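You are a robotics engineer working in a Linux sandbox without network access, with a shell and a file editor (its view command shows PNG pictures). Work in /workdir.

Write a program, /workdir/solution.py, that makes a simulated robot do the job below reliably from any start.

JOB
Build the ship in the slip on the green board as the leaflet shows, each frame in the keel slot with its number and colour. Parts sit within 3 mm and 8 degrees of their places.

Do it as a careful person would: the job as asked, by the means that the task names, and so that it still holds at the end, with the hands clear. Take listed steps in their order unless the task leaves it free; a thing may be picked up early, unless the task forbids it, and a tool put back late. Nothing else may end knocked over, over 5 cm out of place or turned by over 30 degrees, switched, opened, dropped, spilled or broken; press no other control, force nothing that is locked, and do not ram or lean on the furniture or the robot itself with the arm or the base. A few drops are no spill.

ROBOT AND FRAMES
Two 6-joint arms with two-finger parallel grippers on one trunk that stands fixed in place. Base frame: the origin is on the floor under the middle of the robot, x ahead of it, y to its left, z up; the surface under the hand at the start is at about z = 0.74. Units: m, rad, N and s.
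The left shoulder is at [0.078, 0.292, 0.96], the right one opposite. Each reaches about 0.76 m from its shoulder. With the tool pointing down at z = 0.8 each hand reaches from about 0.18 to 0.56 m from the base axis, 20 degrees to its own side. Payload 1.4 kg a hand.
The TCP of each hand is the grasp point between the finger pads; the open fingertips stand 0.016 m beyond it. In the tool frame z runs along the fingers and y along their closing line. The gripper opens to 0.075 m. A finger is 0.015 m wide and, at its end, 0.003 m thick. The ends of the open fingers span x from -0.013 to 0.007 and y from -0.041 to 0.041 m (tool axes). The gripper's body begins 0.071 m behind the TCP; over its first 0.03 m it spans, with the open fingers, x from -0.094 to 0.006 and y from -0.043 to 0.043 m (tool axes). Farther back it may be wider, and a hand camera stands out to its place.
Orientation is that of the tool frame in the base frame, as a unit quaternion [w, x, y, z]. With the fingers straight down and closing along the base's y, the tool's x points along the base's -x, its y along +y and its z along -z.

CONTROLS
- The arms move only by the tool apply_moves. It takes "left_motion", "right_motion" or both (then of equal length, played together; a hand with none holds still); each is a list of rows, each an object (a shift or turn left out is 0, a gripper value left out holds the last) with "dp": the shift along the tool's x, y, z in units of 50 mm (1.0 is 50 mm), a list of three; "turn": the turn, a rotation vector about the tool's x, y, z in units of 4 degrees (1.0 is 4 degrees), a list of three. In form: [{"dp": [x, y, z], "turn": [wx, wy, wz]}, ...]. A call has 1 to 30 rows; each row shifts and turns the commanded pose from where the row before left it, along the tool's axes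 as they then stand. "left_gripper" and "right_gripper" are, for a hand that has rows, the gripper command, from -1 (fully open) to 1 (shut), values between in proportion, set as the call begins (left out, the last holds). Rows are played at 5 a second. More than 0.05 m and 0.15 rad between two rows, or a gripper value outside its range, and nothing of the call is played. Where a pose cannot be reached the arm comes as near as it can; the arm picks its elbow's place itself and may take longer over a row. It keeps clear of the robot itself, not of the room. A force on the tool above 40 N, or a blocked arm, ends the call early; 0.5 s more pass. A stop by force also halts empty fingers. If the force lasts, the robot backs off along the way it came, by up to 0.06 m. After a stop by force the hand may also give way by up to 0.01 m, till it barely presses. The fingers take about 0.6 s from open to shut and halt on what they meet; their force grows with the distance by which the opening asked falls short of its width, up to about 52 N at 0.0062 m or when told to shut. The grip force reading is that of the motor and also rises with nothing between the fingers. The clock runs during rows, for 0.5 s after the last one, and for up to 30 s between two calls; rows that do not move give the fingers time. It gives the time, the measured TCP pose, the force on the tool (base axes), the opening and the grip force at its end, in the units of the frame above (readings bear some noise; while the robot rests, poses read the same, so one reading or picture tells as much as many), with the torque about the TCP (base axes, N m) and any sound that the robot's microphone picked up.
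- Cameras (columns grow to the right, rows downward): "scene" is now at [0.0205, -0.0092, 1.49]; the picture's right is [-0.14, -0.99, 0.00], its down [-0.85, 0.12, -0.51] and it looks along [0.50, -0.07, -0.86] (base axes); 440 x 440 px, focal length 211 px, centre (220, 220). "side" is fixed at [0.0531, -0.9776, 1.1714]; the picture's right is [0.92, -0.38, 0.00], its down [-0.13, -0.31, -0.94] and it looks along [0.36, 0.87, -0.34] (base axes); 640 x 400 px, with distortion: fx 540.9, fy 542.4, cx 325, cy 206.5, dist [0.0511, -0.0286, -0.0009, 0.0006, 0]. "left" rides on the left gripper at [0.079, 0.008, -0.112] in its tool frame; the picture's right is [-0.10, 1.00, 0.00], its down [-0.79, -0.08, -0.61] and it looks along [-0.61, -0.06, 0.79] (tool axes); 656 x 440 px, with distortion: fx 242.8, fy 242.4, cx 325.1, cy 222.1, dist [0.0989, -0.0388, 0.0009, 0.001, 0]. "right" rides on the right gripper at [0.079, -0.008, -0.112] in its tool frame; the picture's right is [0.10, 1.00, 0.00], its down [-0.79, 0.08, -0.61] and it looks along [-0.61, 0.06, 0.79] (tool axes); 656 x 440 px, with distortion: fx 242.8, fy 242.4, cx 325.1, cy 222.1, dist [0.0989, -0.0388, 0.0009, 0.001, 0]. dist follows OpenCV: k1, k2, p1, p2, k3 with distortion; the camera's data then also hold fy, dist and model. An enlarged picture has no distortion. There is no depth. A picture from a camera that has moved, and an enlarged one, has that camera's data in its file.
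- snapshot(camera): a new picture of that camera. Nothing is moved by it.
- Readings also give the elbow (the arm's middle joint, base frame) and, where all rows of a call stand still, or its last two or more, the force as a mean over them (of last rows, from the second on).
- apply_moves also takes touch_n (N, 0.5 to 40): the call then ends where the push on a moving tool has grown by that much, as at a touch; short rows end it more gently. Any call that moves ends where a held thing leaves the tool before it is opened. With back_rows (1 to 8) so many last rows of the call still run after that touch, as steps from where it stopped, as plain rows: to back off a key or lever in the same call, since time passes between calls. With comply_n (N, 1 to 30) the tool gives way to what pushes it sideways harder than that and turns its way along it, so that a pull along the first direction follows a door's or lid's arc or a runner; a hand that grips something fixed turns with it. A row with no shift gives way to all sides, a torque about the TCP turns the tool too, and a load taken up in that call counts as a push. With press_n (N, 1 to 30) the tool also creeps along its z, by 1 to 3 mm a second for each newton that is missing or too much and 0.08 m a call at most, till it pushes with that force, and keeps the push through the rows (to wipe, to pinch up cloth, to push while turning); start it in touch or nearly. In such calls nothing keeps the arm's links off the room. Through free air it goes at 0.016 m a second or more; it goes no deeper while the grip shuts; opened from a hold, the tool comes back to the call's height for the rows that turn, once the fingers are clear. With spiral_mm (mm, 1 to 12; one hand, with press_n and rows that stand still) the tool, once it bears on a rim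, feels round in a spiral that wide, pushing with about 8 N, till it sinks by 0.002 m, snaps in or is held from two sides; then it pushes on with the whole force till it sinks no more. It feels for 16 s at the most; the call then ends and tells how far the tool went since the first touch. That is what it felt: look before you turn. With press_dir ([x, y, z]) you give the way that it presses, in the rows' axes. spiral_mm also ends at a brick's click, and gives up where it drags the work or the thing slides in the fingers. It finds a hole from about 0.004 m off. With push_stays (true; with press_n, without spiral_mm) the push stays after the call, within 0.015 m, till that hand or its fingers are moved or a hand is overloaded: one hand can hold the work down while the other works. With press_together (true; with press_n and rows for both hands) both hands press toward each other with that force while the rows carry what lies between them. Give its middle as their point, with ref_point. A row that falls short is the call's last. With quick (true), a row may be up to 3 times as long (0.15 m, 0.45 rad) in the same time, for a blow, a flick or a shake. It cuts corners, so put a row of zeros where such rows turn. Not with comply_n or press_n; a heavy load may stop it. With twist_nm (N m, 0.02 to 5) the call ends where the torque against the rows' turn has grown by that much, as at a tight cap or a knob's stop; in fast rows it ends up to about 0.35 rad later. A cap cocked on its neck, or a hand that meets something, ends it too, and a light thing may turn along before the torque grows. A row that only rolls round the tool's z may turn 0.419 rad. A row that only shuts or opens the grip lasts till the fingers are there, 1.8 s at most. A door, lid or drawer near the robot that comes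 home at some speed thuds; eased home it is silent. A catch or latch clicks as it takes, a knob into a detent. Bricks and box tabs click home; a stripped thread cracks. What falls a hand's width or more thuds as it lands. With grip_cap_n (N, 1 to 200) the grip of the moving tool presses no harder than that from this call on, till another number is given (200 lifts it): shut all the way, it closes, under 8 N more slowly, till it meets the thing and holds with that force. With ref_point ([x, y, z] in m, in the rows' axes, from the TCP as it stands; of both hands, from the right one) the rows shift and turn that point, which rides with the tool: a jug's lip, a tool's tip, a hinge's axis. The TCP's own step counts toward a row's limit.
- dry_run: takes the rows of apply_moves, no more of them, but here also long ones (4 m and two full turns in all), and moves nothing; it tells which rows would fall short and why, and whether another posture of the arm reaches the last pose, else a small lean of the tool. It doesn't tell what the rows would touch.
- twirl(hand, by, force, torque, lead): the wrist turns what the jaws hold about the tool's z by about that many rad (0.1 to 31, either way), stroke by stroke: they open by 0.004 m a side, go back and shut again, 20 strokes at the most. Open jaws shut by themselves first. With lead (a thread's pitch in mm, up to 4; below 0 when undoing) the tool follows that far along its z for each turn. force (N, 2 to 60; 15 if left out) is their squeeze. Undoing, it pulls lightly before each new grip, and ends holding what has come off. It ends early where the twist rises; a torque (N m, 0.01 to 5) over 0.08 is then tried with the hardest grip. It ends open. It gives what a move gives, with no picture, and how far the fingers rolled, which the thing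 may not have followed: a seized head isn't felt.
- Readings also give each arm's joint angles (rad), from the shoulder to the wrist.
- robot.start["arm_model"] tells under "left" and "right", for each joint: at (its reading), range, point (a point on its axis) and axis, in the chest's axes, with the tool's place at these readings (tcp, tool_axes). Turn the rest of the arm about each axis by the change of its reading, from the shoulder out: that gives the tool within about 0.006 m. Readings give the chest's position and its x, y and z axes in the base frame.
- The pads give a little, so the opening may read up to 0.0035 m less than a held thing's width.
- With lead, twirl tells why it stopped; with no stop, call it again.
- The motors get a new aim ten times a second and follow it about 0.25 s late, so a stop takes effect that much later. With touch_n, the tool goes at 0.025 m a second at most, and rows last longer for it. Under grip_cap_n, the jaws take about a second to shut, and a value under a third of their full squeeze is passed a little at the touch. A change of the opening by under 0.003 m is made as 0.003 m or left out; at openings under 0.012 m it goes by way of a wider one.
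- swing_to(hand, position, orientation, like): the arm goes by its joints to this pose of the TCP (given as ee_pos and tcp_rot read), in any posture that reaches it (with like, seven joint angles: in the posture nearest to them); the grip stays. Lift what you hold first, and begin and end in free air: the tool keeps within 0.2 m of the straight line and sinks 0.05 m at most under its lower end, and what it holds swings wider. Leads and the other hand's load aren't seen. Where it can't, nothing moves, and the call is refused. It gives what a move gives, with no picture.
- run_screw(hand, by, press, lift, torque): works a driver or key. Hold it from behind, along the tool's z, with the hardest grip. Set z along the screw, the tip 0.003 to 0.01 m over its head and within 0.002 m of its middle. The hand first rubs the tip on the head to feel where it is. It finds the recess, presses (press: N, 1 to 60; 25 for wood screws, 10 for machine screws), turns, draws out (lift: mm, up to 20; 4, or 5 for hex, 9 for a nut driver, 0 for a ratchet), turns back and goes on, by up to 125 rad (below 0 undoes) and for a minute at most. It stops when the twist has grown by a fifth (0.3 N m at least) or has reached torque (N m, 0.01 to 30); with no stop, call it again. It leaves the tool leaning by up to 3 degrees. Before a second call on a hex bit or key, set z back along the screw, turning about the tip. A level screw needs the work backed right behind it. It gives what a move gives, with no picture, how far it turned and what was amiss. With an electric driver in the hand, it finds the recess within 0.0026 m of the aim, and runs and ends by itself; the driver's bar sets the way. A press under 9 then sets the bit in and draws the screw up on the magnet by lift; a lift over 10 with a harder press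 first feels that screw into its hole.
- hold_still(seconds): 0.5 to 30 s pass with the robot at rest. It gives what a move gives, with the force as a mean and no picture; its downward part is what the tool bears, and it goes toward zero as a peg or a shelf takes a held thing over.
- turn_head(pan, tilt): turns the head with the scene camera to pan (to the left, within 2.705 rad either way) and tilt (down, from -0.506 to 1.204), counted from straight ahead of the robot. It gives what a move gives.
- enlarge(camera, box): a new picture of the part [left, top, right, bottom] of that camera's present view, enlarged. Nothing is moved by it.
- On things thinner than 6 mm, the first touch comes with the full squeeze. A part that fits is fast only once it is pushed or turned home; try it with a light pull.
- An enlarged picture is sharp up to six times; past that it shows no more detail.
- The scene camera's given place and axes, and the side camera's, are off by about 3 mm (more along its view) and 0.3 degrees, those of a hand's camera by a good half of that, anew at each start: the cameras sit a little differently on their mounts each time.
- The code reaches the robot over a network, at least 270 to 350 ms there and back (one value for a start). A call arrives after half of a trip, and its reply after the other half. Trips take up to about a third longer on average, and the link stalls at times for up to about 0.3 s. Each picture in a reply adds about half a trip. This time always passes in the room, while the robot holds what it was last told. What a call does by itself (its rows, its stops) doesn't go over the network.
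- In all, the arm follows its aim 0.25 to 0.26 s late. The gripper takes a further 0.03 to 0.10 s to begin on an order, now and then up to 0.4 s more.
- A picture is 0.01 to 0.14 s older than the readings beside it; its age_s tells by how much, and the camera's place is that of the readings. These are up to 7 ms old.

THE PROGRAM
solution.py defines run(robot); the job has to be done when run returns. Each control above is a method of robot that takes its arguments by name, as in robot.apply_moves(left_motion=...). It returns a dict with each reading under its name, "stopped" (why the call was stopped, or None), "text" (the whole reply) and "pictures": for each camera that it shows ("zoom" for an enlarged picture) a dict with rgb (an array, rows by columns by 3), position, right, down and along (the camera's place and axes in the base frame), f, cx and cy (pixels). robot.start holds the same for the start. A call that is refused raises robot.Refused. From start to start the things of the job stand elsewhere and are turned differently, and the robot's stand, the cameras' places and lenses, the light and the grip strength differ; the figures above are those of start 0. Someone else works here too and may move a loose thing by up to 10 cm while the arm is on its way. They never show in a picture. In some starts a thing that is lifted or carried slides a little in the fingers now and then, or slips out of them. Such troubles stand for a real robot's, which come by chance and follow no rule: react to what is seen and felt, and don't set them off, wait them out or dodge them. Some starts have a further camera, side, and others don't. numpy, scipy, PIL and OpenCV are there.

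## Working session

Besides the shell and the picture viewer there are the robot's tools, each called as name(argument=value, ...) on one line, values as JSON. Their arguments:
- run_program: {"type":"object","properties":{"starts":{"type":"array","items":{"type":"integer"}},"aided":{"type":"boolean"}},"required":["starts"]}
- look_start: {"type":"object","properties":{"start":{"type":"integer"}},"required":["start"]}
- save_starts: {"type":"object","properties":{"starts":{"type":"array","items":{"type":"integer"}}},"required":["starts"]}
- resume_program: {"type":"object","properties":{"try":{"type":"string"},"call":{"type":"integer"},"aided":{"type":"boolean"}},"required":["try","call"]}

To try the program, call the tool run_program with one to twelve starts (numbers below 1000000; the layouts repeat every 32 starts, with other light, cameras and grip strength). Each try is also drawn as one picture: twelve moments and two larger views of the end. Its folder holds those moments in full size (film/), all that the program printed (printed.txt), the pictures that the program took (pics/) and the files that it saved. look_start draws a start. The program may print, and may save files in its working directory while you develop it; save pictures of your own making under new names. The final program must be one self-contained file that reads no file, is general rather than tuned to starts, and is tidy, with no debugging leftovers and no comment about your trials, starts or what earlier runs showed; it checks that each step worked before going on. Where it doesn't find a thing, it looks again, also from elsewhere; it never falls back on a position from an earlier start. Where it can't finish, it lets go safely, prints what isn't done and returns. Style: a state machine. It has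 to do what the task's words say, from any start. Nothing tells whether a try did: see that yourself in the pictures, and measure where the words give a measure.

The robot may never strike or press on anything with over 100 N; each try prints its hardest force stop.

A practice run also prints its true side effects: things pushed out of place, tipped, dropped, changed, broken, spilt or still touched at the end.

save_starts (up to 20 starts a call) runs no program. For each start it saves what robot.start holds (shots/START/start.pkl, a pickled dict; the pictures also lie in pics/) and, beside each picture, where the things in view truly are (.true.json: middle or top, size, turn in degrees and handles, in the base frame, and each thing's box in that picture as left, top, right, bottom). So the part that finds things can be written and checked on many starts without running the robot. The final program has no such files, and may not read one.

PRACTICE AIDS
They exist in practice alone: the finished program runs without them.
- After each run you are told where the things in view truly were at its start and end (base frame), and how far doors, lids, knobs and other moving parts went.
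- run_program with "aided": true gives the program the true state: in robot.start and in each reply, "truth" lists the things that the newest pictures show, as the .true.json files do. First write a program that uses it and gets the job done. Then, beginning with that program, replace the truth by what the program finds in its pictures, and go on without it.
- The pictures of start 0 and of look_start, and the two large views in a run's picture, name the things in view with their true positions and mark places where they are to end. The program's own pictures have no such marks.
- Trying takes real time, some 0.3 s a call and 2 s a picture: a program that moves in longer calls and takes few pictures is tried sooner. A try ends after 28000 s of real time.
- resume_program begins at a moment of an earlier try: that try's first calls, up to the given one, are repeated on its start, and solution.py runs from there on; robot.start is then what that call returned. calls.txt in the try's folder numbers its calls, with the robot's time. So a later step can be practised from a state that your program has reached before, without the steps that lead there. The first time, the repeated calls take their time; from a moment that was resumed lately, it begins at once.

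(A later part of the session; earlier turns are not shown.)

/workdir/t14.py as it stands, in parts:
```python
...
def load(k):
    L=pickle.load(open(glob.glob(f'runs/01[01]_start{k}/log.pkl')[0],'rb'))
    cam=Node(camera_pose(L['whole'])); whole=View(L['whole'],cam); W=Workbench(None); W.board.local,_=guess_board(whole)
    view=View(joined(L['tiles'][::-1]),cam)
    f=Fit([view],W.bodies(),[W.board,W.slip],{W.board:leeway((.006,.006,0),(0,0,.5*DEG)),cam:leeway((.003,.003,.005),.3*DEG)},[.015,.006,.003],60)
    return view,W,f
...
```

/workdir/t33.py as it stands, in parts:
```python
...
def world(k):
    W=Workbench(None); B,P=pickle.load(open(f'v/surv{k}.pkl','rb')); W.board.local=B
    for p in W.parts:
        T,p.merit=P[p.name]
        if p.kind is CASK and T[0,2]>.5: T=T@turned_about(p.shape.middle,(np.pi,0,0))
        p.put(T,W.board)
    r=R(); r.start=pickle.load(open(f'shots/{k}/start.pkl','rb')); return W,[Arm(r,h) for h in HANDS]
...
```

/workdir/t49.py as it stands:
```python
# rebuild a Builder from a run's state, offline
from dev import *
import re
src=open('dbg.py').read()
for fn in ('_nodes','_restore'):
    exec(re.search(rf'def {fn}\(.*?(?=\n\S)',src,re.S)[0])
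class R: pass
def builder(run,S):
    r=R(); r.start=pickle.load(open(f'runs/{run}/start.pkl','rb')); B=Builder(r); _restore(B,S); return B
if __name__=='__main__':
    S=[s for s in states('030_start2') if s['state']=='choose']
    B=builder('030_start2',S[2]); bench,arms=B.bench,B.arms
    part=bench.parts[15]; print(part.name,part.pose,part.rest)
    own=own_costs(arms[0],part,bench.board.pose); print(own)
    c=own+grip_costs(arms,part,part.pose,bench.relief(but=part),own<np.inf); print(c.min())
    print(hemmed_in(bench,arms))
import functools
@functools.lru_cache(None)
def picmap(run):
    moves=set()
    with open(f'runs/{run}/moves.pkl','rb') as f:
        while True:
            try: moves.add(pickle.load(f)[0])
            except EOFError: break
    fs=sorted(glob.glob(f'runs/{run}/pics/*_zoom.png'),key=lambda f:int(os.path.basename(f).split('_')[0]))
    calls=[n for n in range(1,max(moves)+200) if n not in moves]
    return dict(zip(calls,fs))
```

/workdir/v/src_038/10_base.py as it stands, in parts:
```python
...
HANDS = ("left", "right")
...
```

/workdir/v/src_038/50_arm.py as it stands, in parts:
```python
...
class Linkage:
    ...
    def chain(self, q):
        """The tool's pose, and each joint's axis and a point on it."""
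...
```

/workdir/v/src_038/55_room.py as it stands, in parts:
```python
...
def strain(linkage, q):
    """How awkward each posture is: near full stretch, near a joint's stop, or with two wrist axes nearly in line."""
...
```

```bash
cd /workdir && grep -n "aft deck" runs/038_start75/log.txt | head -5; awk '/approach aft deck/{f=1} f' runs/038_start75/log.txt | cut -c1-220 | head -90
```

```text
359:   plan aft deck right cost 18.4 spot [  0.  -39.   16.5] lean 28 to board/slip [-115.  -189.7    0. ]
360:[371 t=863 real=1715 cpu=169] approach aft deck
361:   f166 v2 tool[ 0.  -0.1 -0. ][-0. -0.  0.] st 0.89/347 | aft deck 0.75/497 [-0.  -0.1  0.2][-0.   0.6 -0.1]
362:[374 t=870 real=1724 cpu=170] grasp aft deck
363:   f167 v1 tool[0.1 2.9 0. ][-0.2 -0.1 -0.1] st 0.90/128 | aft deck 0.75/461 [-0.1  0.1 -0.2][-0.1 -0.1  0. ]
[371 t=863 real=1715 cpu=169] approach aft deck
   f166 v2 tool[ 0.  -0.1 -0. ][-0. -0.  0.] st 0.89/347 | aft deck 0.75/497 [-0.  -0.1  0.2][-0.   0.6 -0.1]
[374 t=870 real=1724 cpu=170] grasp aft deck
   f167 v1 tool[0.1 2.9 0. ][-0.2 -0.1 -0.1] st 0.90/128 | aft deck 0.75/461 [-0.1  0.1 -0.2][-0.1 -0.1  0. ]
   f168 v2 tool[ 1.6 -0.   1.5][ 0.1  0.1 -0.1] st 0.84/127 | aft deck 0.72/443 [-0.3 -0.   0.1][ 0.  -0.1  0.1] head 0.60/255
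   f169 v2 tool[-0.   0.   0.1][0.1 0.  0. ] st 0.86/126 | aft deck 0.71/446 [-0.3 -0.   0.1][ 0.1 -0.   0.1] head 0.62/256
[381 t=886 real=1745 cpu=172] carry aft deck
   f170 v3 tool[-0.1 -0.1 -0. ][ 0. -0.  0.] st 0.65/1456 | cam 0.65/85 [ 0.2 -0.1  0. ][0. 0. 0.] | keel 0.38/7 [-0.  0.  0.][-0.   0.2  0. ] | aft deck 0.69/433 [-0.  -0.1  0. ][-0.1  0.3 -0.1] head 0.54/235
   f171 v2 tool[-0.1 -0.   0.1][ 0. -0.  0.] st 0.71/441 | cam 0.63/99 [ 0. -0.  0.][ 0.  0. -0.] | keel 0.40/10 [0.1 0.  0.1][-0.   0.1  0. ] | aft deck 0.69/431 [ 0. -0.  0.][-0.1  0.2 -0.1] head 0.53/234
[385 t=894 real=1769 cpu=178] line_up aft deck
   f172 v2 tool[ 0.4  1.2 -0.2][-0.2  0.1 -0.1] st 0.69/414 | cam 0.68/101 [ 0. -0.  0.][0. 0. 0.] | keel 0.43/8 [0. 0. 0.][-0.   0.1  0. ] | aft deck 0.73/444 [ 0.1 -0.   0. ][-0. -0.  0.] head 0.56/225
      gate 6 f172 [-1.2  1.1  4.5][-0.4  1.1  4.7] r[ 0.1 -0.1  0.4] aim [-1.  -0.2 -1.  -0.2] d [-0.4  0.   1.1] F [0.4 0.6 0.6] w 13.7
   f173 v2 tool[0.  0.1 0.2][ 0.   0.  -0.1] st 0.72/398 | cam 0.71/95 [ 0. -0.  0.][ 0.  0. -0.] | keel 0.46/6 [0.1 0.1 0. ][-0.   0.1  0. ] | aft deck 0.73/446 [0.1 0.  0. ][-0. -0. -0.] head 0.55/232
      gate 6 f173 [-1.8  0.1  5.5][-1.5  0.1  5.9] r[ 0.2 -0.3  0.1] aim [-1.  -0.2 -1.  -0.2] d [ 0.4 -0.1  0.2] F [1.7 0.8 0.3] w 13.7
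[391 t=912 real=1799 cpu=180] work_in aft deck
   f174 v2 tool[-0.1  0.1 -0.2][ 0.1  0.  -0. ] st 0.72/388 | cam 0.70/90 [-0.   0.1  0. ][ 0.  0. -0.] | keel 0.44/7 [ 0.  -0.   0.1][-0.   0.1  0. ] | aft deck 0.76/438 [ 0.  0. -0.][-0.  0.  0.] head 0.55/228
      gate -2 f174 [-1.6 -1.  -0.1][-1.5 -1.   0. ] r[0. 0. 0.] aim [-1.  -0.2 -1.  -0.2] d [-1.1  0.7 -1.8] F [1.4 0.5 2.2] w 13.7
[394 t=917 real=1810 cpu=182] release aft deck
[397 t=925 real=1818 cpu=182] check aft deck
   f175 v1 tool[ 0.4 -0.9  0.9][-0.1 -0.1  0.1] st 0.76/454 | cam 0.64/124 [ 0.  -0.3  0. ][0. 0. 0.] | keel 0.00/1 [-0.   0.  -0.1][ 0.  -0.7 -0. ] | aft deck 0.78/508 [ 1.4  1.  -0. ][-0.   0.   0.1]
[398 t=925 real=1820 cpu=182] choose aft deck
   plan aft deck right cost 3.8 spot [  0.  -39.   16.5] lean 14 to keel [ 0.  79.  61.8]
[398 t=925 real=1820 cpu=183] approach aft deck
   f176 v2 tool[-0.  -0.1 -0. ][-0.2  0.  -0. ] st 0.73/1141 | cam 0.66/74 [-0.1  0.5  0. ][ 0.  0. -0.] | aft deck 0.78/395 [ 0.2 -0.1  0.1][-0.  -0.1 -0.1]
[401 t=930 real=1830 cpu=185] grasp aft deck
   f177 v1 tool[-0.5 -0.1  0.8][ 0.1 -0.   0.2] st 0.73/240 | cam 0.56/30 [0.1 0.1 0. ][0. 0. 0.] | aft deck 0.81/414 [-0.1  0.  -0.1][ 0. -0. -0.]
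   f178 v2 tool[ 1.   1.1 -0.2][-0.3  0.   0. ] st 0.73/286 | cam 0.66/59 [-0.  0.  0.][ 0.  0. -0.] | aft deck 0.83/364 [-0.2  0.7 -0.6][-0.1  0.1  0.1] head 0.61/237
   f179 v2 tool[ 0. -0. -0.][-0. -0.  0.] st 0.73/289 | cam 0.65/60 [0. 0. 0.][ 0.  0. -0.] | aft deck 0.83/368 [-0.2  0.8 -0.6][-0.1  0.1  0.1] head 0.60/234
[407 t=943 real=1846 cpu=188] carry aft deck
   f180 v3 tool[ 0.2 -0.5 -0. ][-0.1  0.   0.1] st 0.74/1425 | cam 0.34/2 [0. 0. 0.][ 0.  0. -0.] | keel 0.27/23 [ 0.2 -0.3 -0.1][ 0.   0.3 -0. ] | aft deck 0.60/317 [-0.1  0.1 -0.1][-0.   0.1  0. ] head 0.53/248
   f181 v2 tool[-0.   0.1  0. ][ 0. -0.  0.] st 0.77/671 | cam 0.36/2 [ 0.  -0.1  0. ][0. 0. 0.] | keel 0.24/22 [ 0.1 -0.3 -0.1][ 0.   0.4 -0. ] | aft deck 0.62/317 [-0.1  0.  -0.1][-0.  0.  0.] head 0.53/250
[412 t=958 real=1877 cpu=194] line_up aft deck
   f182 v2 tool[0.7 0.7 0.1][-0. -0.  0.] st 0.76/656 | keel 0.24/15 [ 0.1 -0.3 -0.1][ 0.   0.4 -0. ] | aft deck 0.66/346 [ 0.  -0.   0.1][ 0. -0. -0.] head 0.49/245
      gate 12.5 f182 [-1.7 -1.9 10.5][-1.1 -2.1 18.5] r[ 3.8  0.2 -0.3] aim [-0.9 -0.5 -0.9 -0.5] d [-0.   0.3  1.3] F [ 1.2  0.5 -0.1] w 13.7
   f183 v2 tool[-0.3 -0.2 -0.1][ 0.  -0.1 -0. ] st 0.76/638 | keel 0.19/12 [ 0.1 -0.2 -0.1][ 0.   1.4 -0. ] | aft deck 0.66/353 [-0.1 -0.2 -0.3][-0.5 -0.   0.1] head 0.50/247
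      gate 12.5 f183 [-2.8 -2.7  9.1][-3.2 -2.9 15.7] r[ 3.2 -0.7  0.1] aim [-0.9 -0.5 -0.9 -0.5] d [0.7 1.5 2.7] F [-2.8 -1.6  0.8] w 13.7
   f184 v2 tool[1.3 1.3 0.2][-0.   0.1  0. ] st 0.75/655 | keel 0.14/15 [ 0.1 -0.2 -0.2][ 0.   0.5 -0. ] | aft deck 0.64/353 [-0.1 -0.2 -0.4][-0.6 -0.   0.1] head 0.52/251
      gate 12.5 f184 [-0.6 -2.5  9.3][-0.5 -2.7 16.5] r[3.4 1.1 0. ] aim [-0.9 -0.5 -0.9 -0.5] d [-0.3  0.4  2. ] F [2.2 0.7 0. ] w 13.7
   f185 v2 tool[-0.8 -1.4  0.2][-0.  0. -0.] st 0.76/659 | keel 0.17/16 [ 0.  -0.2 -0.1][ 0.   0.5 -0. ] | aft deck 0.66/354 [-0.  -0.2 -0.4][-0.6 -0.   0.1] head 0.49/247
      gate 12.5 f185 [-0.8 -0.4  8.3][-1.1 -0.7 16.3] r[3.8 0.4 0.2] aim [-0.9 -0.5 -0.9 -0.5] d [1.  0.5 2.9] F [1.  0.4 0.5] w 13.7
[424 t=991 real=1945 cpu=201] work_in aft deck
   f186 v2 tool[-0.5 -0.  -0.2][-0.   0.  -0.1] st 0.74/614 | keel 0.12/24 [-0.1 -0.4 -0.2][ 0.   0.8 -0. ] | aft deck 0.75/360 [-0.  -0.2 -0.4][-0.7 -0.1  0.1] head 0.53/234
      gate 3.5 f186 [-1.1  0.1  1.1][-1.5 -0.2  9.9] r[ 4.2 -0.1  0.2] aim [-0.9 -0.5 -0.9 -0.5] d [ 0.  -0.   2.8] F [2.  0.8 0.6] w 13.7
   f187 v2 tool[ 1.6 -0.1 -0.8][ 0.1 -0.2  0.3] st 0.76/651 | cam 0.19/1 [ 0. -0.  0.][ 0.  0. -0.] | keel 0.33/24 [-0.1 -0.3 -0.1][ 0.   2.4 -0. ] | aft deck 0.64/350 [-0.1 -0.2 -0.4][-0.6 -0.   0.1] head 0.53/239
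      gate 1.5 f187 [-0.2 -0.1  4.7][-0.3 -0.2  9.5] r[ 2.3 -2.3 -0. ] aim [-0.9 -0.5 -0.9 -0.5] d [-2.3 -1.4 -3.6] F [ 2.4  1.  -0.6] w 13.7
   f188 v2 tool[1.4 2.1 0.4][ 0.2  0.  -0. ] st 0.77/665 | cam 0.19/1 [0. 0. 0.][0. 0. 0.] | keel 0.38/23 [-0.  -0.4 -0.1][ 0.   1.2 -0. ] | aft deck 0.65/350 [-0.1 -0.2 -0.3][-0.5 -0.   0.1] head 0.51/244
      gate 1.5 f188 [-0.3 -0.2  5.3][-0.3 -0.2  9.4] r[ 1.9 -0.  -0. ] aim [-0.9 -0.5 -0.9 -0.5] d [-2.9 -1.9 -5. ] F [-1.6  0.   0.8] w 13.7
   f189 v2 tool[1.1 0.9 0.7][-0.2  0.1  0. ] st 0.77/674 | keel 0.38/20 [-0.1  0.1 -0.1][ 0.   2.1 -0. ] | aft deck 0.67/347 [-0.1 -0.1 -0.4][-0.6 -0.   0.1] head 0.51/238
      gate 1.5 f189 [-0.3 -0.2  5.4][-0.7 -0.2  9.3] r[ 1.9 -1.2  0.2] aim [-0.8 -0.4 -0.8 -0.4] d [-2.4 -1.4 -5.3] F [6.2 3.2 0.2] w 13.7
   f190 v2 tool[3.6 5.4 2.9][-0.7  0.4  0.1] st 0.74/651 | keel 0.26/27 [ 0.1 -0.4 -0.1][ 0.   0.3 -0. ] | aft deck 0.67/341 [ 0.1 -0.3 -0.2][-0.6 -0.1 -0.1] head 0.48/246
      gate 1.5 f190 [-0.5 -0.4  3.8][-0.5 -0.4  7.2] r[1.6 1.3 0. ] aim [-0.8 -0.4 -0.8 -0.4] d [-5.5 -2.8 -6. ] F [-6.  -2.3 -1. ] w 13.7
   f191 v2 tool[-4.8 -2.5 -0.4][ 1.2 -1.   0.3] st 0.39/593 | cam 0.00/1 [-0.1 -0.1  0. ][ 0.   0.  -0.1] | keel 0.01/10 [-0.1 -0.3 -0.2][ 0.   0.4 -0. ] | aft deck 0.63/362 [-0.1 -0.2 -0.5][-0.7 -0.1  0.1] head 0.19/244
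   BEARINGS [6.8 2.5 5.8]
   f192 v3 tool[ 0.2 -0.3  0. ][-0.   0.   0.1] st 0.76/1421 | cam 0.41/3 [0. 0. 0.][ 0.   0.  -0.1] | keel 0.26/7 [ 0.1 -0.2 -0.1][ 0.   0.2 -0. ] | aft deck 0.64/360 [-0.1 -0.2 -0.5][-0.7 -0.   0.1] head 0.53/247
      gate 1.5 f192 [8.8 2.2 9.7][ 8.4  2.1 13.8] r[ 2.  -1.   0.2] aim [-0.6 -0.3 -0.6 -0.2] d [-1.8  0.6 -3.2] F [-8.9 -5.1 -1.8] w 13.7
   EXC Trouble('the aft deck does not go in')
[443 t=1026 real=2052 cpu=214] recover aft deck
[444 t=1035 real=2060 cpu=214] carry aft deck
   f193 v3 tool[ 0.2 -0.5 -0. ][-0.1  0.   0.1] st 0.42/1380 | cam 0.00/1 [-0.  0.  0.][0. 0. 0.] | keel 0.02/13 [ 0.1 -0.2 -0.1][-0.   0.4 -0. ] | aft deck 0.60/350 [-0.  -0.5 -0.4][-1.1  0.   0.1] head 0.17/248
   f194 v2 tool[ 0.8 -2.4 -0.4][ 0.   0.2 -0.2] st 0.09/630 | cam 0.24/1 [-0.1 -0.   0. ][0. 0. 0.] | keel 0.06/22 [ 0.  -0.2  0.1][ 0.   0.1 -0. ] | aft deck 0.61/344 [ 0.  -0.3 -0.5][-1.  -0.1  0. ] head 0.23/248
   f195 v3 tool[ 0.2 -0.5  0.1][-0.1  0.   0.1] st 0.40/1464 | keel 0.02/12 [ 0.  -0.2  0.1][-0.   0.4 -0. ] | aft deck 0.59/343 [ 0.  -0.3 -0.5][-0.9 -0.1 -0. ] head 0.15/249
[449 t=1036 real=2083 cpu=222] line_up aft deck
   f196 v2 tool[-0.2  1.5 -1.8][-0.6  0.2 -0. ] st 0.77/673 | cam 0.19/1 [ 0.  -0.1  0. ][0.  0.  0.1] | keel 0.16/15 [ 0.1 -0.2 -0.2][ 0.   0.5 -0. ] | aft deck 0.63/351 [-0.   0.2 -0.2][0.1 0.  0. ] head 0.49/253
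      gate 12.5 f196 [-3.7 -0.4 12.1][-3.7 -0.7 20.1] r[3.8 0.8 0. ] aim [-0.9 -0.5 -0.9 -0.5] d [ 0.5 -0.2  1.5] F [ 1.4  1.  -0.4] w 13.7
   f197 v2 tool[0.3 0.1 0.7][-0.   0.1  0.1] st 0.76/668 | keel 0.16/13 [ 0.  -0.2 -0.2][ 0.   0.4 -0. ] | aft deck 0.64/352 [ 0.   0.2 -0.2][ 0.1 -0.  -0. ] head 0.50/249
      gate 12.5 f197 [-2.  -1.2 10.5][-1.7 -1.5 19. ] r[ 4.   0.5 -0.1] aim [-0.9 -0.5 -0.9 -0.5] d [0.7 0.5 0.9] F [7.5 3.6 0.4] w 13.7
   f198 v2 tool[ 0.1 -0.3 -1.1][ 0. -0. -0.] st 0.78/634 | cam 0.23/1 [ 0. -0.  0.][ 0.  0. -0.] | keel 0.10/16 [ 0.1 -0.2 -0.1][ 0.   0.4 -0. ] | aft deck 0.63/339 [ 0.   0.2 -0.2][ 0.1 -0.  -0. ] head 0.52/253
      gate 12.5 f198 [ 0.5 -0.1 16.6][ 0.7 -0.4 25.4] r[ 4.2 -0.1 -0.1] aim [-0.9 -0.5 -0.9 -0.5] d [-0.8 -0.5 -2.2] F [0.9 0.4 0.1] w 13.7
[458 t=1066 real=2129 cpu=228] work_in aft deck
   f199 v2 tool[-0.1 -0.6 -0.6][ 0.1 -0.   0.1] st 0.78/660 | keel 0.18/16 [ 0.  -0.2 -0.1][ 0.   1.1 -0. ] | aft deck 0.64/350 [ 0.   0.2 -0.3][-0.  -0.1 -0.1] head 0.51/251
      gate 3.5 f199 [ 0.2 -0.5  9.3][ 0.5 -0.8 18.4] r[ 4.3 -1.3 -0.2] aim [-0.9 -0.5 -0.9 -0.5] d [-1.3 -0.2 -5.2] F [2.4 1.1 2.3] w 13.7
   f200 v2 tool[-1.  -0.1 -0.5][ 0.2  0.  -0.1] st 0.77/656 | keel 0.17/16 [ 0.1 -0.2 -0.2][ 0.   0.5 -0. ] | aft deck 0.64/354 [ 0.   0.2 -0.3][-0.1  0.  -0. ] head 0.51/252
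      gate 3.5 f200 [ 0.1 -0.5  9.3][-0.1 -0.9 18.7] r[ 4.5 -0.1  0.1] aim [-0.9 -0.5 -0.9 -0.5] d [-1.5 -0.  -5.1] F [-6.6 -2.5 -1.3] w 13.7
   f201 v2 tool[0.5 0.2 0.4][-0.1  0.   0.1] st 0.76/669 | keel 0.14/19 [ 0.  -0.2 -0.1][ 0.  2. -0.] | aft deck 0.65/352 [-0.1  0.  -0.8][-0.8 -0.   0.1] head 0.50/249
      gate 3.5 f201 [-1.8 -0.2  9.2][-2.3 -0.5 17.4] r[ 3.9 -1.8  0.2] aim [-0.9 -0.3 -0.8 -0.1] d [-1.1 -0.5 -6.1] F [2.1 1.2 1.6] w 13.7
   f202 v2 tool[0.8 1.6 0.2][ 0. -0.  0.] st 0.76/663 | keel 0.18/14 [-0.  -0.2 -0.1][ 0.   1.9 -0. ] | aft deck 0.64/356 [-0.  -0.1 -1.1][-1.2 -0.   0. ] head 0.54/251
      gate 3.5 f202 [-0.1 -1.1  9.3][ 0.  -1.4 17.2] r[ 3.8 -0.3 -0.1] aim [-0.2 -0.3  0.1 -0. ] d [-1.5  0.1 -5.9] F [0.3 0.9 2.2] w 13.7
   f203 v2 tool[0.3 0.2 1.3][-0.1 -0.   0. ] st 0.76/617 | keel 0.21/23 [ 0.  -0.2 -0.1][0.  1.7 0. ] | aft deck 0.71/360 [-0.1 -0.2 -1.1][-1.3 -0.1  0.1] head 0.55/245
      gate 3.5 f203 [-0.2  0.2  2.3][ 0.2 -0.1 10.3] r[ 3.8  0.4 -0.2] aim [-0.4  0.1 -0.2  0.4] d [-0.3  0.1  0. ] F [ 7.   3.9 -0.2] w 13.7
   f204 v2 tool[ 1.6 -0.4 -0.9][ 0.1 -0.1  0.1] st 0.75/614 | keel 0.18/20 [-0.  -0.3 -0.1][0.  2.2 0. ] | aft deck 0.69/353 [-0.1 -0.2 -1.2][-1.3  0.1  0.1] head 0.52/238
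      gate 1.5 f204 [-0.2 -0.1  2.6][-0.8 -0.1  6.6] r[ 1.9 -0.5  0.2] aim [-0.4  0.1 -0.2  0.4] d [-0.2 -0.9 -1.1] F [ 1.4  1.3 -0.7] w 13.7
   f205 v2 tool[ 1.6  0.8 -0. ][ 0.  -0.1  0.1] st 0.75/619 | keel 0.24/28 [-0.1 -0.3 -0.1][0.  2.3 0. ] | aft deck 0.71/349 [-0.1 -0.2 -1.1][-1.4  0.   0.1] head 0.53/230
      gate -2 f205 [-0.2  0.   0.8][-0.5  0.   2.8] r[ 0.9 -0.6  0.1] aim [-0.4  0.1 -0.2  0.4] d [-1.5 -1.4 -3.5] F [3.7 1.4 0.4] w 13.7
   f206 v2 tool[ 0.1  0.3 -0.3][ 0.1  0.1 -0.1] st 0.76/610 | keel 0.34/28 [ 0.  -0.3 -0.1][0.  1.9 0. ] | aft deck 0.73/356 [-0.1 -0.2 -1.2][-1.5 -0.   0.1] head 0.52/230
      gate -2 f206 [-0.1  0.2  0.2][-0.3  0.2  1.7] r[ 0.7 -0.2  0.1] aim [-0.4  0.1 -0.2  0.4] d [-2.4 -1.1 -2.5] F [2.  1.1 1.7] w 13.7
[482 t=1116 real=2245 cpu=241] release aft deck
[485 t=1125 real=2256 cpu=241] check aft deck
   f207 v1 tool[-0.1 -0.3  0.9][ 0.2  0.2 -0.3] st 0.09/810 | keel 0.15/29 [ 0.1 -0.3 -0. ][ 0.  2. -0.] | aft deck 0.11/432 [ 0.2 -0.7  1.3][-1.7 -0.3  0.3]
   f208 v2 tool[-1.  -0.9 -5.9][-0.5  0.4 -0.1] st 0.11/1766 | cam 0.03/5 [-0.4  0.1  0. ][0.  0.  0.1] | keel 0.02/28 [-0.1  0.1  0. ][ 0.  -1.3  0. ] | aft deck 0.11/404 [-0.3  1.6  1.7][0.2 1.1 0.2]
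   EXC Trouble('the right camera does not make out the board')
```

```bash
cd /workdir && cat v/t74.py; cat v/t73.py; sed -n 1,200p dbg.py | cut -c1-200
```

```text
import sys; sys.path.insert(0,'.')
from t49 import *
np.set_printoptions(precision=1,suppress=True,linewidth=200)
rows=[]
for r in sorted(glob.glob('runs/03[4-8]_start*')):
    run=os.path.basename(r)
    if not os.path.exists(r+'/moves.pkl'): continue
    SS=states(run); cs=np.array([s['calls'] for s in SS])
    with open(r+'/moves.pkl','rb') as f:
        while True:
            try: m=pickle.load(f)
            except Exception: break
            s=SS[max(np.searchsorted(cs,m[0])-1,0)]
            for h in HANDS:
                if h+'_motion' in m[2] and s['state'] in('line_up','carry','approach','release'):
                    q=m[3][h+'_joint angles']; F=np.array(m[3][h+'_force']); u=np.array([np.cos(q[0]),np.sin(q[0]),0])
                    rows.append((run,h,q[3],F@u,s['part'],s['state'],m[0]))
pickle.dump(rows,open('v/stretch.pkl','wb'))
E=np.array([r[2] for r in rows]); F=np.array([r[3] for r in rows])
bins=[.4,.55,.65,.75,.85,.95,1.05,1.2,1.5,2,3]
for a,b in zip(bins,bins[1:]):
    k=(E>=a)&(E<b); print(a,b,k.sum(),np.percentile(abs(F[k]),[50,90,99]) if k.sum() else '')
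for run in sorted({r[0] for r in rows}):
    for h in HANDS:
        R=[r for r in rows if r[0]==run and r[1]==h and r[2]<0.95]
        if len(R)>2: print(run,h,len(R),'min elbow %.2f'%min(r[2] for r in R),'rms F %.1f'%np.sqrt(np.mean([r[3]**2 for r in R])),{r[4] for r in R})
import sys; sys.path.insert(0,'.')
from t49 import *
np.set_printoptions(precision=3,suppress=True,linewidth=200)
run,h,a,b=sys.argv[1],sys.argv[2],int(sys.argv[3]),int(sys.argv[4])
with open(f'runs/{run}/moves.pkl','rb') as f:
    while True:
        try: m=pickle.load(f)
        except EOFError: break
        if a<=m[0]<=b and h+'_motion' in m[2]:
            r=m[3]; rows=m[2][h+'_motion']
            print(m[0],len(rows),np.sum([x['dp'] for x in rows],0)*50,np.array(r[h+'_ee_pos']),np.array(r[h+'_joint angles']),np.array(r[h+'_force']),np.array(r[h+'_elbow']), r['text'][:0])


# ---- development instrumentation
import os, time, pickle, traceback
LIMIT = int(os.environ.get('X', 0)) or __LIMIT__
RESUME = __RESUME__
DROPS = __DROPS__
REAL_LIMIT = __REAL__
_states = open('states.pkl', 'wb')
_log = open('log.txt', 'w', buffering=1)
_looks = open('looks.pkl', 'wb'); _n = [0]; _moves = open('moves.pkl', 'wb')
np.set_printoptions(precision=1, suppress=True, linewidth=250)
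def L(*a): print(*a, file=_log)
def _overlay(view, fit):
    im = np.clip(view.rgb, 0, 255).astype(np.uint8)[:, :, ::-1].copy()
    for m in fit.marks:
        if m.view is not view: continue
        for p, a in zip(view.project(apply(m.body.pose, m.own)), m.agreement()):
            c = (0, 0, 255) if a < 0.4 else ((255, 255, 0) if m.printed else ((255, 0, 0) if m.body not in fit.free else (255, 0, 255)))
            x, y = np.rint(p).astype(int); im[max(y, 0):y + 2, max(x, 0):x + 2] = c
    return im
class _Robot:
    def __init__(s, r): s.r, s.start, s.Refused, s.calls, s.last, s.drop = r, r.start, r.Refused, 0, r.start, None
    def __getattr__(s, k):
        def f(**kw):
            if k == 'apply_moves' and s.drop is not None:
                m = next(a for a in kw if a.endswith('motion')); n = int(s.drop * len(kw[m])); s.drop = None
                if n: f(**{m: kw[m][:n]})
                out = f(**{m: [{}] * 2, m.replace('motion', 'gripper'): 0.0 if s.last[m.replace('motion', 'grip_width')] < 0.02 else -1.0})
                out = f(**{m: [{}] * 4, m.replace('motion', 'gripper'): 1.0})
                L('   INJECTED DROP'); return dict(out, stopped='the held thing left the tool')
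            s.calls += 1; out = getattr(s.r, k)(**kw)
            if k != 'enlarge': pickle.dump((s.calls, k, kw, {a: b for a, b in out.items() if a != 'pictures'}), _moves); _moves.flush()
            if 'truth' in out: s.truth = out['truth']
            if k == 'apply_moves':
                s.last = out
                if out['stopped']: L('   STOP', out['stopped'])
            return out
        return f
def _nodes(B): return {'board': B.bench.board, 'slip': B.bench.slip, 'left': B.arms[0].tool, 'right': B.arms[1].tool, **{p.name: p for p in B.bench.parts}}
_PART, _ARM = 'seated failures astray merit unsearched tried'.split(), 'drift fresh lag command parked calibrated q width'.split()
def _snap(B, name):
    N = _nodes(B); key = {id(n): k for k, n in N.items()}; K = lambda n: key.get(id(n)); p = B.plan
    return dict(calls=B.robot.calls, state=name, nodes={k: (n.local, K(n.parent)) for k, n in N.items()}, head=B.bench.head and B.bench.head.local,
                parts={p.name: {a: copy.copy(getattr(p, a)) for a in _PART} for p in B.bench.parts},
                arms=[dict({k: copy.copy(getattr(a, k)) for k in _ARM}, error=a.linkage.error, doubt=a.linkage.doubt, camera=a.camera.local) for a in B.arms],
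                arm=B.arm and B.arm.hand, part=K(B.part), anchor=B.anchor, aim=B.aim.copy(), fetched=[K(p) for p in B.fetched], uninspected=[K(p) for p in B.uninspected],
                plan=p and (p.cost, p.arm.hand, p.grip, p.width, (K(p.place.host), *p.place[1:]), p.rest))
def _restore(B, S):
    N = _nodes(B); A = {a.hand: a for a in B.arms}
    for k, (local, parent) in S['nodes'].items(): N[k].local, N[k].parent = local, N.get(parent)
    if S['head'] is not None: B.bench.head = Node(S['head'])
    for k, d in S['parts'].items(): N[k].__dict__.update(d)
    for a, d in zip(B.arms, S['arms']):
        d = dict(d); a.linkage.error, a.linkage.doubt, a.camera.local = d.pop('error'), d.pop('doubt'), d.pop('camera'); a.__dict__.update(d)
        for finger, side in zip(a.fingers, (1, -1)): finger.local = pose((0, side * a.width / 2, 0))
    B.arm, B.part, B.anchor, B.aim, B.fetched = A.get(S['arm']), N.get(S['part']), S['anchor'], S['aim'], [N[k] for k in S['fetched']]
    B.uninspected = [N[k] for k in S['uninspected']] if 'uninspected' in S else B.bench.parts[12:]
    if S['plan']: c, h, g, w, pl, *rs = S["plan"]; B.plan = Plan(c, A[h], g, w, (rs or [1])[0], Place(N[pl[0]], *pl[1:]))
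def _load(run, calls, state=None):
    with open(f'/workdir/runs/{run}/states.pkl', 'rb') as f:
        while True:
            S = pickle.load(f)
            if S['calls'] == calls and state in (None, S['state']): return S
def _wrap(B):
    global Fit
    F0 = Fit
    class Fit(F0):
        def __init__(s, views, bodies, watched, free, reaches, starts=24):
            super().__init__(views, bodies, watched, free, reaches, starts)
            arm = next((a for a in B.arms if a.tool in free), None)
            if not arm and views and views[0].camera is B.bench.head and B.bench.parts[0] in free:
                _n[0] += 1; cv2.imwrite(f'f{_n[0]:03d}.jpg', _overlay(views[0], s), [1, 85])
                L(f'   f{_n[0]:03d} head', *[f'| {getattr(n, "name", "cam")} {s.support([n])[0]:.2f}/{s.support([n])[1]} {pose_twist(inv(s.base[n]) @ n.local) / np.repeat([MM, DEG], 3)}' for n in free
            if arm and len(free) > 1:
                _n[0] += 1; cv2.imwrite(f'f{_n[0]:03d}.jpg', _overlay(views[0], s), [1, 85])
                for v in views[1:]: cv2.imwrite(f'{"w" if v.camera is arm.camera else "h"}{_n[0]:03d}.jpg', _overlay(v, s), [1, 85])
                if 0: pickle.dump((_n[0], B.robot.calls, B.part.name, views[0].f, views[0].centre, views[0].gain, views[0].camera.pose, cv2.imencode('.jpg', np.clip(views[0].rgb, 0, 255).astype(np.uin
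                t = pose_twist(inv(s.base[arm.tool]) @ arm.tool.local)
                st = s.support(B.bench.landmarks + [p for p in B.bench.parts if p.seated], [v for v in views if v.camera is arm.camera])
                txt = f'   f{_n[0]:03d} v{len(views)} tool{t[:3] / MM}{t[3:] / DEG} st {st[0]:.2f}/{st[1]}'
                for node in free:
                    if node is not arm.tool and node is not B.bench.head:
                        t = pose_twist(inv(s.base[node]) @ node.local); su = s.support([node] if node is not arm.camera else arm.fingers, views[:1])
                        if su[1] or node is B.part: txt += f' | {getattr(node, "name", "cam")} {su[0]:.2f}/{su[1]} {t[:3] / MM}{t[3:] / DEG}'
                        if views[-1].camera is not arm.camera and node is B.part: su = s.support([node], views[-1:]); txt += f' head {su[0]:.2f}/{su[1]}'
                L(txt)
    def state(name):
        f = getattr(B, name)
        def g():
            L(f'[{B.robot.calls} t={B.robot.last.get("time", 0):.0f} real={time.time() - t0:.0f} cpu={time.process_time():.0f}] {name} {B.part.name if B.part else ""}')
            pickle.dump(_snap(B, name), _states); _states.flush()
            if name == 'choose' and (sum(p.seated for p in B.bench.parts) >= LIMIT + (LIMIT == 19) or time.time() - t0 > REAL_LIMIT): return B.finish
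            if name == 'carry' and DROPS and B.plan.place.host is B.part.host and B.part.name not in dropped and _rng.random() < DROPS:
                dropped.append(B.part.name); B.robot.drop = _rng.random()
            try: out = f()
            except Exception as e: L('   EXC', repr(e)); raise
            if name == 'check' and 'truth' in B.robot.__dict__:
                th = B.robot.truth; th = th['things'] if isinstance(th, dict) else th
                me = apply(B.part.pose, B.part.shape.middle); t = min(th, key=lambda t: norm(t['centre'] - me))
                L('   TRUTH', t['name'], t['centre'], t.get('foot_top_z'), t['yaw'], t['tilt'], 'mine', me / MM)
            if name == 'survey':
                L('   missing', [f'{p.name} {p.merit:.2f}' for p in B.bench.parts if p.merit < SURE and not p.seated])
            if name == 'comb': L(f'   merit {B.part.merit:.2f}', apply(B.part.pose, B.part.shape.middle) / MM, f'tilt {tilt_of(B.part.pose) / DEG:.0f}')
            if name == 'choose' and B.plan and out.__name__ in ('approach', 'calibrate'):
                p = B.plan; L(f'   plan {B.part.name} {p.arm.hand} cost {p.cost:.1f} spot {apply(p.grip, PAD) / MM} lean {np.degrees(np.arcsin(-p.grip[2, 0])):.0f} to {getattr(p.place.host, "name", "b
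            return out
        g.__name__ = name; setattr(B, name, g)
    t0 = time.time(); dropped = []; _rng = np.random.default_rng()
    for name in __STATES__: state(name)
    sw0 = B.bench.sway
    def sway(m): out = sw0(m); L(f'   SWAY {m.name} {out / MM:.1f}'); return out
    B.bench.sway = sway
    tb0 = B.take_bearings
    def take_bearings(*a):
        T = B.arm.tool.local; v = tb0(*a); d = (B.arm.tool.local - T)[:3, 3] / MM
        if norm(d) > 8: L('   BEARINGS', d)
        return v
    B.take_bearings = take_bearings
    dp0 = B.depth
    def depth():
        B.gaps = off0
        try: return dp0()
        finally: B.gaps = gaps
    B.depth = depth
    off0 = B.gaps; ta0 = B.tool_at; gate = [0]
    def tool_at(g): gate[0] = g[0]; return ta0(g)
    def gaps():
        g = off0(); pl = B.plan.place; t = pose_twist(inv(pl.host.pose @ pl.local) @ B.part.pose); G = g / MM; long = np.ptp(B.part.kind.ends)
        if gate[1:] != [_n[0]]: L(f'      gate {gate[0]:g} f{_n[0]:03d} {G[0]}{G[1] if long else ""} r{t[3:] / DEG} aim {B.aim[:1 + bool(long), :2].ravel() / MM} d {(B.arm.aimed_pose() - B.arm.tool.po
        gate[1:] = [_n[0]]
        return g
    B.gaps = gaps; B.tool_at = tool_at
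def run(robot):
    if RESUME: robot.start = pickle.load(open(f'/workdir/runs/{RESUME[0]}/start.pkl', 'rb'))
    pickle.dump(robot.start, open('start.pkl', 'wb'))
    B = Builder(_Robot(robot)); _wrap(B)
    if RESUME:
        S = _load(*RESUME); _restore(B, S); B.robot.calls = S['calls']; first = B.prepare
        def prepare(): B.prepare = first; return getattr(B, S['state'])
        B.prepare = prepare
    try: B.run()
    except Exception as e: L(traceback.format_exc()); print('CRASH', repr(e))
```

```bash
cd /workdir && cat > v/t75.py <<'EOF'
import sys; sys.path.insert(0,'.')
from t33 import *
rows=pickle.load(open('v/stretch.pkl','rb'))
bins=[.4,.65,.75,.85,.95,1.05,1.15,1.3,1.5,2,3]
for h in HANDS:
    E=np.array([r[2] for r in rows if r[1]==h]); F=np.array([r[3] for r in rows if r[1]==h])
    for a,b in zip(bins,bins[1:]):
        k=(E>=a)&(E<b); print(h,a,b,k.sum(),np.round(np.percentile(abs(F[k]),[50,90,99]),1) if k.sum() else '')
W,arms=world(11)
for a in arms:
  for e in (.5,.7,.8,.9,1.0,1.1,1.2,1.3):
    q=np.array([[0,.4,e,.9,1.57,0]]); j=a.linkage.chain(q)[2]; print(a.hand,e,round(norm(j[0,3]-j[0,1]),4),strain(a.linkage,q))
import collections
c=collections.Counter((r[0],r[1],r[4]) for r in rows if r[2]<0.9)
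print(c)
EOF
python3 v/t75.py; grep -n "LEANS\|lean" src/30_kit.py | head -20
```

```text
left 0.4 0.65 12 [1.9 3.3 3.6]
left 0.65 0.75 27 [1.  2.2 4.5]
left 0.75 0.85 99 [0.7 2.4 4.1]
left 0.85 0.95 128 [0.7 2.7 4.5]
left 0.95 1.05 217 [0.5 2.  4.2]
left 1.05 1.15 270 [0.6 1.5 3. ]
left 1.15 1.3 506 [0.5 1.2 2.8]
left 1.3 1.5 403 [0.4 1.2 2.7]
left 1.5 2 594 [0.5 1.6 3.8]
left 2 3 399 [0.5 1.5 3.5]
right 0.4 0.65 19 [4.5 7.6 9.1]
right 0.65 0.75 20 [ 4.1  8.8 11. ]
right 0.75 0.85 64 [2.2 7.  9. ]
right 0.85 0.95 146 [2.1 6.8 8.8]
right 0.95 1.05 301 [1.7 5.6 8.4]
right 1.05 1.15 361 [1.3 4.4 7.2]
right 1.15 1.3 500 [1.2 3.9 6.6]
right 1.3 1.5 462 [0.9 3.4 5.5]
right 1.5 2 592 [0.8 3.  4.8]
right 2 3 574 [0.6 1.9 3.5]
left 0.5 0.5119 [11.38]
left 0.7 0.5027 [2.05]
left 0.8 0.4962 [1.45]
left 0.9 0.4884 [0.9]
left 1.0 0.4795 [0.42]
left 1.1 0.4693 [0.1]
left 1.2 0.458 [0.]
left 1.3 0.4455 [0.]
right 0.5 0.5119 [11.38]
right 0.7 0.5027 [2.05]
right 0.8 0.4962 [1.45]
right 0.9 0.4884 [0.9]
right 1.0 0.4794 [0.42]
right 1.1 0.4693 [0.1]
right 1.2 0.4579 [0.]
right 1.3 0.4455 [0.]
Counter({('038_start75', 'right', 'aft deck'): 12, ('035_start28', 'right', 'deckhouse'): 9, ('037_start98', 'right', 'near cask'): 9, ('035_start30', 'right', 'fore deck'): 8, ('036_start92', 'left', 'far cask'): 7, ('035_start28', 'left', 'frame 4'): 6, ('035_start42', 'right', 'aft deck'): 6, ('035_start45', 'left', 'frame 9'): 6, ('035_start57', 'right', 'deckhouse'): 6, ('036_start64', 'right', 'deckhouse'): 6, ('036_start77', 'left', 'frame 9'): 6, ('038_start78', 'right', 'aft mast'): 6, ('038_start82', 'left', 'frame 9'): 6, ('035_start45', 'left', 'frame 8'): 5, ('036_start64', 'left', 'frame 7'): 5, ('036_start65', 'right', 'keel'): 5, ('036_start66', 'left', 'frame 7'): 5, ('038_start184',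 'left', 'frame 7'): 5, ('038_start73', 'left', 'frame 1'): 5, ('038_start74', 'right', 'aft deck'): 5, ('035_start31', 'left', 'frame 5'): 4, ('035_start34', 'left', 'frame 6'): 4, ('035_start56', 'left', 'frame 7'): 4, ('036_start65', 'right', 'fore deck'): 4, ('036_start65', 'right', 'aft mast'): 4, ('036_start66', 'left', 'frame 4'): 4, ('036_start70', 'left', 'frame 9'): 4, ('036_start71', 'left', 'frame 5'): 4, ('036_start71', 'left', 'frame 8'): 4, ('036_start77', 'left', 'frame 8'): 4, ('036_start80', 'left', 'frame 7'): 4, ('036_start88', 'left', 'frame 7'): 4, ('036_start95', 'left', 'frame 5'): 4, ('038_start130', 'left', 'frame 6'): 4, ('038_start69', 'left', 'frame 5'): 4, ('038_start78', 'left', 'deckhouse'): 4, ('035_start30', 'right', 'deckhouse'): 3, ('035_start34', 'right', 'near cask'): 3, ('036_start64', 'left', 'frame 5'): 3, ('036_start65', 'left', 'frame 8'): 3, ('036_start65', 'left', 'frame 9'): 3, ('036_start66', 'left', 'frame 6'): 3, ('036_start68', 'left', 'frame 5'): 3, ('036_start89', 'right', 'aft deck'): 3, ('036_start92', 'left', 'frame 4'): 3, ('037_start120', 'left', 'frame 7'): 3, ('037_start87', 'right', 'aft deck'): 3, ('037_start98', 'left', 'frame 4'): 3, ('037_start98', 'left', 'frame 6'): 3, ('037_start98', 'left', 'frame 7'): 3, ('038_start130', 'left', 'frame 4'): 3, ('038_start130', 'left', 'frame 7'): 3, ('038_start67', 'left', 'frame 7'): 3, ('038_start67', 'right', 'aft deck'): 3, ('038_start69', 'left', 'frame 4'): 3, ('038_start79', 'left', 'frame 8'): 3, ('038_start79', 'right', 'far cask'): 3, ('038_start82', 'left', 'frame 8'): 3, ('035_start30', 'left', 'keel'): 2, ('035_start30', 'right', 'far cask'): 2, ('035_start34', 'left', 'frame 7'): 2, ('035_start42', 'left', 'deckhouse'): 2, ('036_start64', 'left', 'frame 8'):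 2, ('036_start65', 'right', 'aft deck'): 2, ('036_start77', 'right', 'deckhouse'): 2, ('036_start80', 'right', 'aft deck'): 2, ('036_start88', 'left', 'frame 9'): 2, ('037_start152', 'left', 'frame 7'): 2, ('037_start152', 'left', 'frame 9'): 2, ('038_start73', 'left', 'frame 4'): 2, ('038_start79', 'left', 'frame 5'): 2, ('038_start82', 'right', 'near cask'): 2, ('038_start82', 'right', 'aft mast'): 2, ('038_start82', 'right', 'fore mast'): 2, ('035_start28', 'right', 'frame 8'): 1, ('035_start29', 'right', 'keel'): 1, ('035_start29', 'right', 'fore deck'): 1, ('035_start29', 'right', 'aft mast'): 1, ('035_start30', 'left', 'aft deck'): 1, ('035_start30', 'right', 'grating'): 1, ('035_start30', 'right', 'aft mast'): 1, ('035_start30', 'right', 'fore mast'): 1, ('035_start31', 'right', 'frame 7'): 1, ('035_start31', 'right', 'aft deck'): 1, ('035_start34', 'right', 'frame 8'): 1, ('035_start34', 'right', 'frame 9'): 1, ('035_start40', 'right', 'frame 7'): 1, ('035_start42', 'right', 'aft mast'): 1, ('035_start45', 'left', 'frame 7'): 1, ('035_start45', 'right', 'aft deck'): 1, ('035_start48', 'left', 'frame 7'): 1, ('035_start48', 'right', 'aft deck'): 1, ('035_start55', 'right', 'aft deck'): 1, ('035_start55', 'right', 'aft mast'): 1, ('035_start56', 'left', 'frame 9'): 1, ('035_start57', 'right', 'aft deck'): 1, ('036_start64', 'right', 'frame 9'): 1, ('036_start64', 'right', 'aft mast'): 1, ('036_start66', 'right', 'near cask'): 1, ('036_start66', 'right', 'frame 8'): 1, ('036_start66', 'right', 'frame 9'): 1, ('036_start66', 'right', 'fore mast'): 1, ('036_start68', 'left', 'frame 4'): 1, ('036_start68', 'right', 'frame 7'): 1, ('036_start68', 'right', 'aft deck'): 1, ('036_start70', 'left', 'frame 7'): 1, ('036_start70', 'left', 'frame 8'): 1, ('036_start70', 'right',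 'aft deck'): 1, ('036_start77', 'right', 'grating'): 1, ('036_start77', 'right', 'aft mast'): 1, ('036_start88', 'right', 'deckhouse'): 1, ('036_start92', 'right', 'deckhouse'): 1, ('036_start92', 'right', 'frame 8'): 1, ('036_start92', 'right', 'aft deck'): 1, ('036_start92', 'right', 'grating'): 1, ('036_start95', 'right', 'frame 7'): 1, ('037_start120', 'right', 'deckhouse'): 1, ('037_start87', 'right', 'far cask'): 1, ('037_start87', 'right', 'aft mast'): 1, ('037_start98', 'right', 'keel'): 1, ('037_start98', 'right', 'frame 8'): 1, ('037_start98', 'right', 'frame 9'): 1, ('037_start98', 'right', 'fore mast'): 1, ('038_start130', 'right', 'near cask'): 1, ('038_start130', 'right', 'keel'): 1, ('038_start130', 'right', 'frame 8'): 1, ('038_start130', 'right', 'frame 9'): 1, ('038_start184', 'left', 'frame 9'): 1, ('038_start67', 'right', 'frame 9'): 1, ('038_start67', 'left', 'near cask'): 1, ('038_start69', 'right', 'frame 7'): 1, ('038_start72', 'right', 'frame 7'): 1, ('038_start73', 'right', 'frame 8'): 1, ('038_start73', 'right', 'aft deck'): 1, ('038_start74', 'left', 'deckhouse'): 1, ('038_start74', 'right', 'aft mast'): 1, ('038_start75', 'left', 'frame 7'): 1, ('038_start75', 'right', 'frame 8'): 1, ('038_start75', 'right', 'frame 9'): 1, ('038_start76', 'right', 'frame 7'): 1, ('038_start78', 'left', 'near cask'): 1, ('038_start78', 'left', 'keel'): 1, ('038_start78', 'left', 'frame 9'): 1, ('038_start78', 'right', 'fore deck'): 1, ('038_start79', 'left', 'frame 7'): 1, ('038_start79', 'right', 'frame 9'): 1, ('038_start79', 'right', 'aft deck'): 1, ('038_start79', 'right', 'aft mast'): 1, ('038_start82', 'right', 'keel'): 1, ('038_start82', 'right', 'fore deck'): 1})
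81:    lean = np.array([(0.427 * w, 1.48), (0.688 * w, 8.99), (0.859 * w, 18.13), (0.964 * w, 28.1), (w, 38.2)])
83:    half = [(2.75, 22.3), (2.75, 2), (3.9, 0), *(lean + fullness * (full - lean)),
166:#   lean     the tool's best lean, and how far from it the part is still handled well
175:Kind = namedtuple("Kind", "spots widths lean turns ends gates caught play falls catches stands", defaults=[{}, (), ()])
191:LEANS, LOW_LEANS = np.arange(-42, 61, 7), (-32, -26, -12, 0, 15, 30, 34, 37, 40, 43, 48)
238:        spots, (best, span) = np.array(self.kind.spots) * MM, self.kind.lean
239:        for spot, (yaw, width), lean in itertools.product(spots, self.kind.widths.items(), LEANS):
240:            dislike = ((lean - best) / span) ** 2 + 3 * (lean > 52) + norm(spot - spots[0]) / 0.03
241:            yield pose(spot, tool_turn(yaw * DEG, lean * DEG)) @ pose(-PAD), width * MM, dislike, 0
248:            for catch, yaw, lean, lift in itertools.product(catches, yaws, LOW_LEANS, (0, 0.0015)):
249:                turn = tool_turn(yaw, lean * DEG)
```

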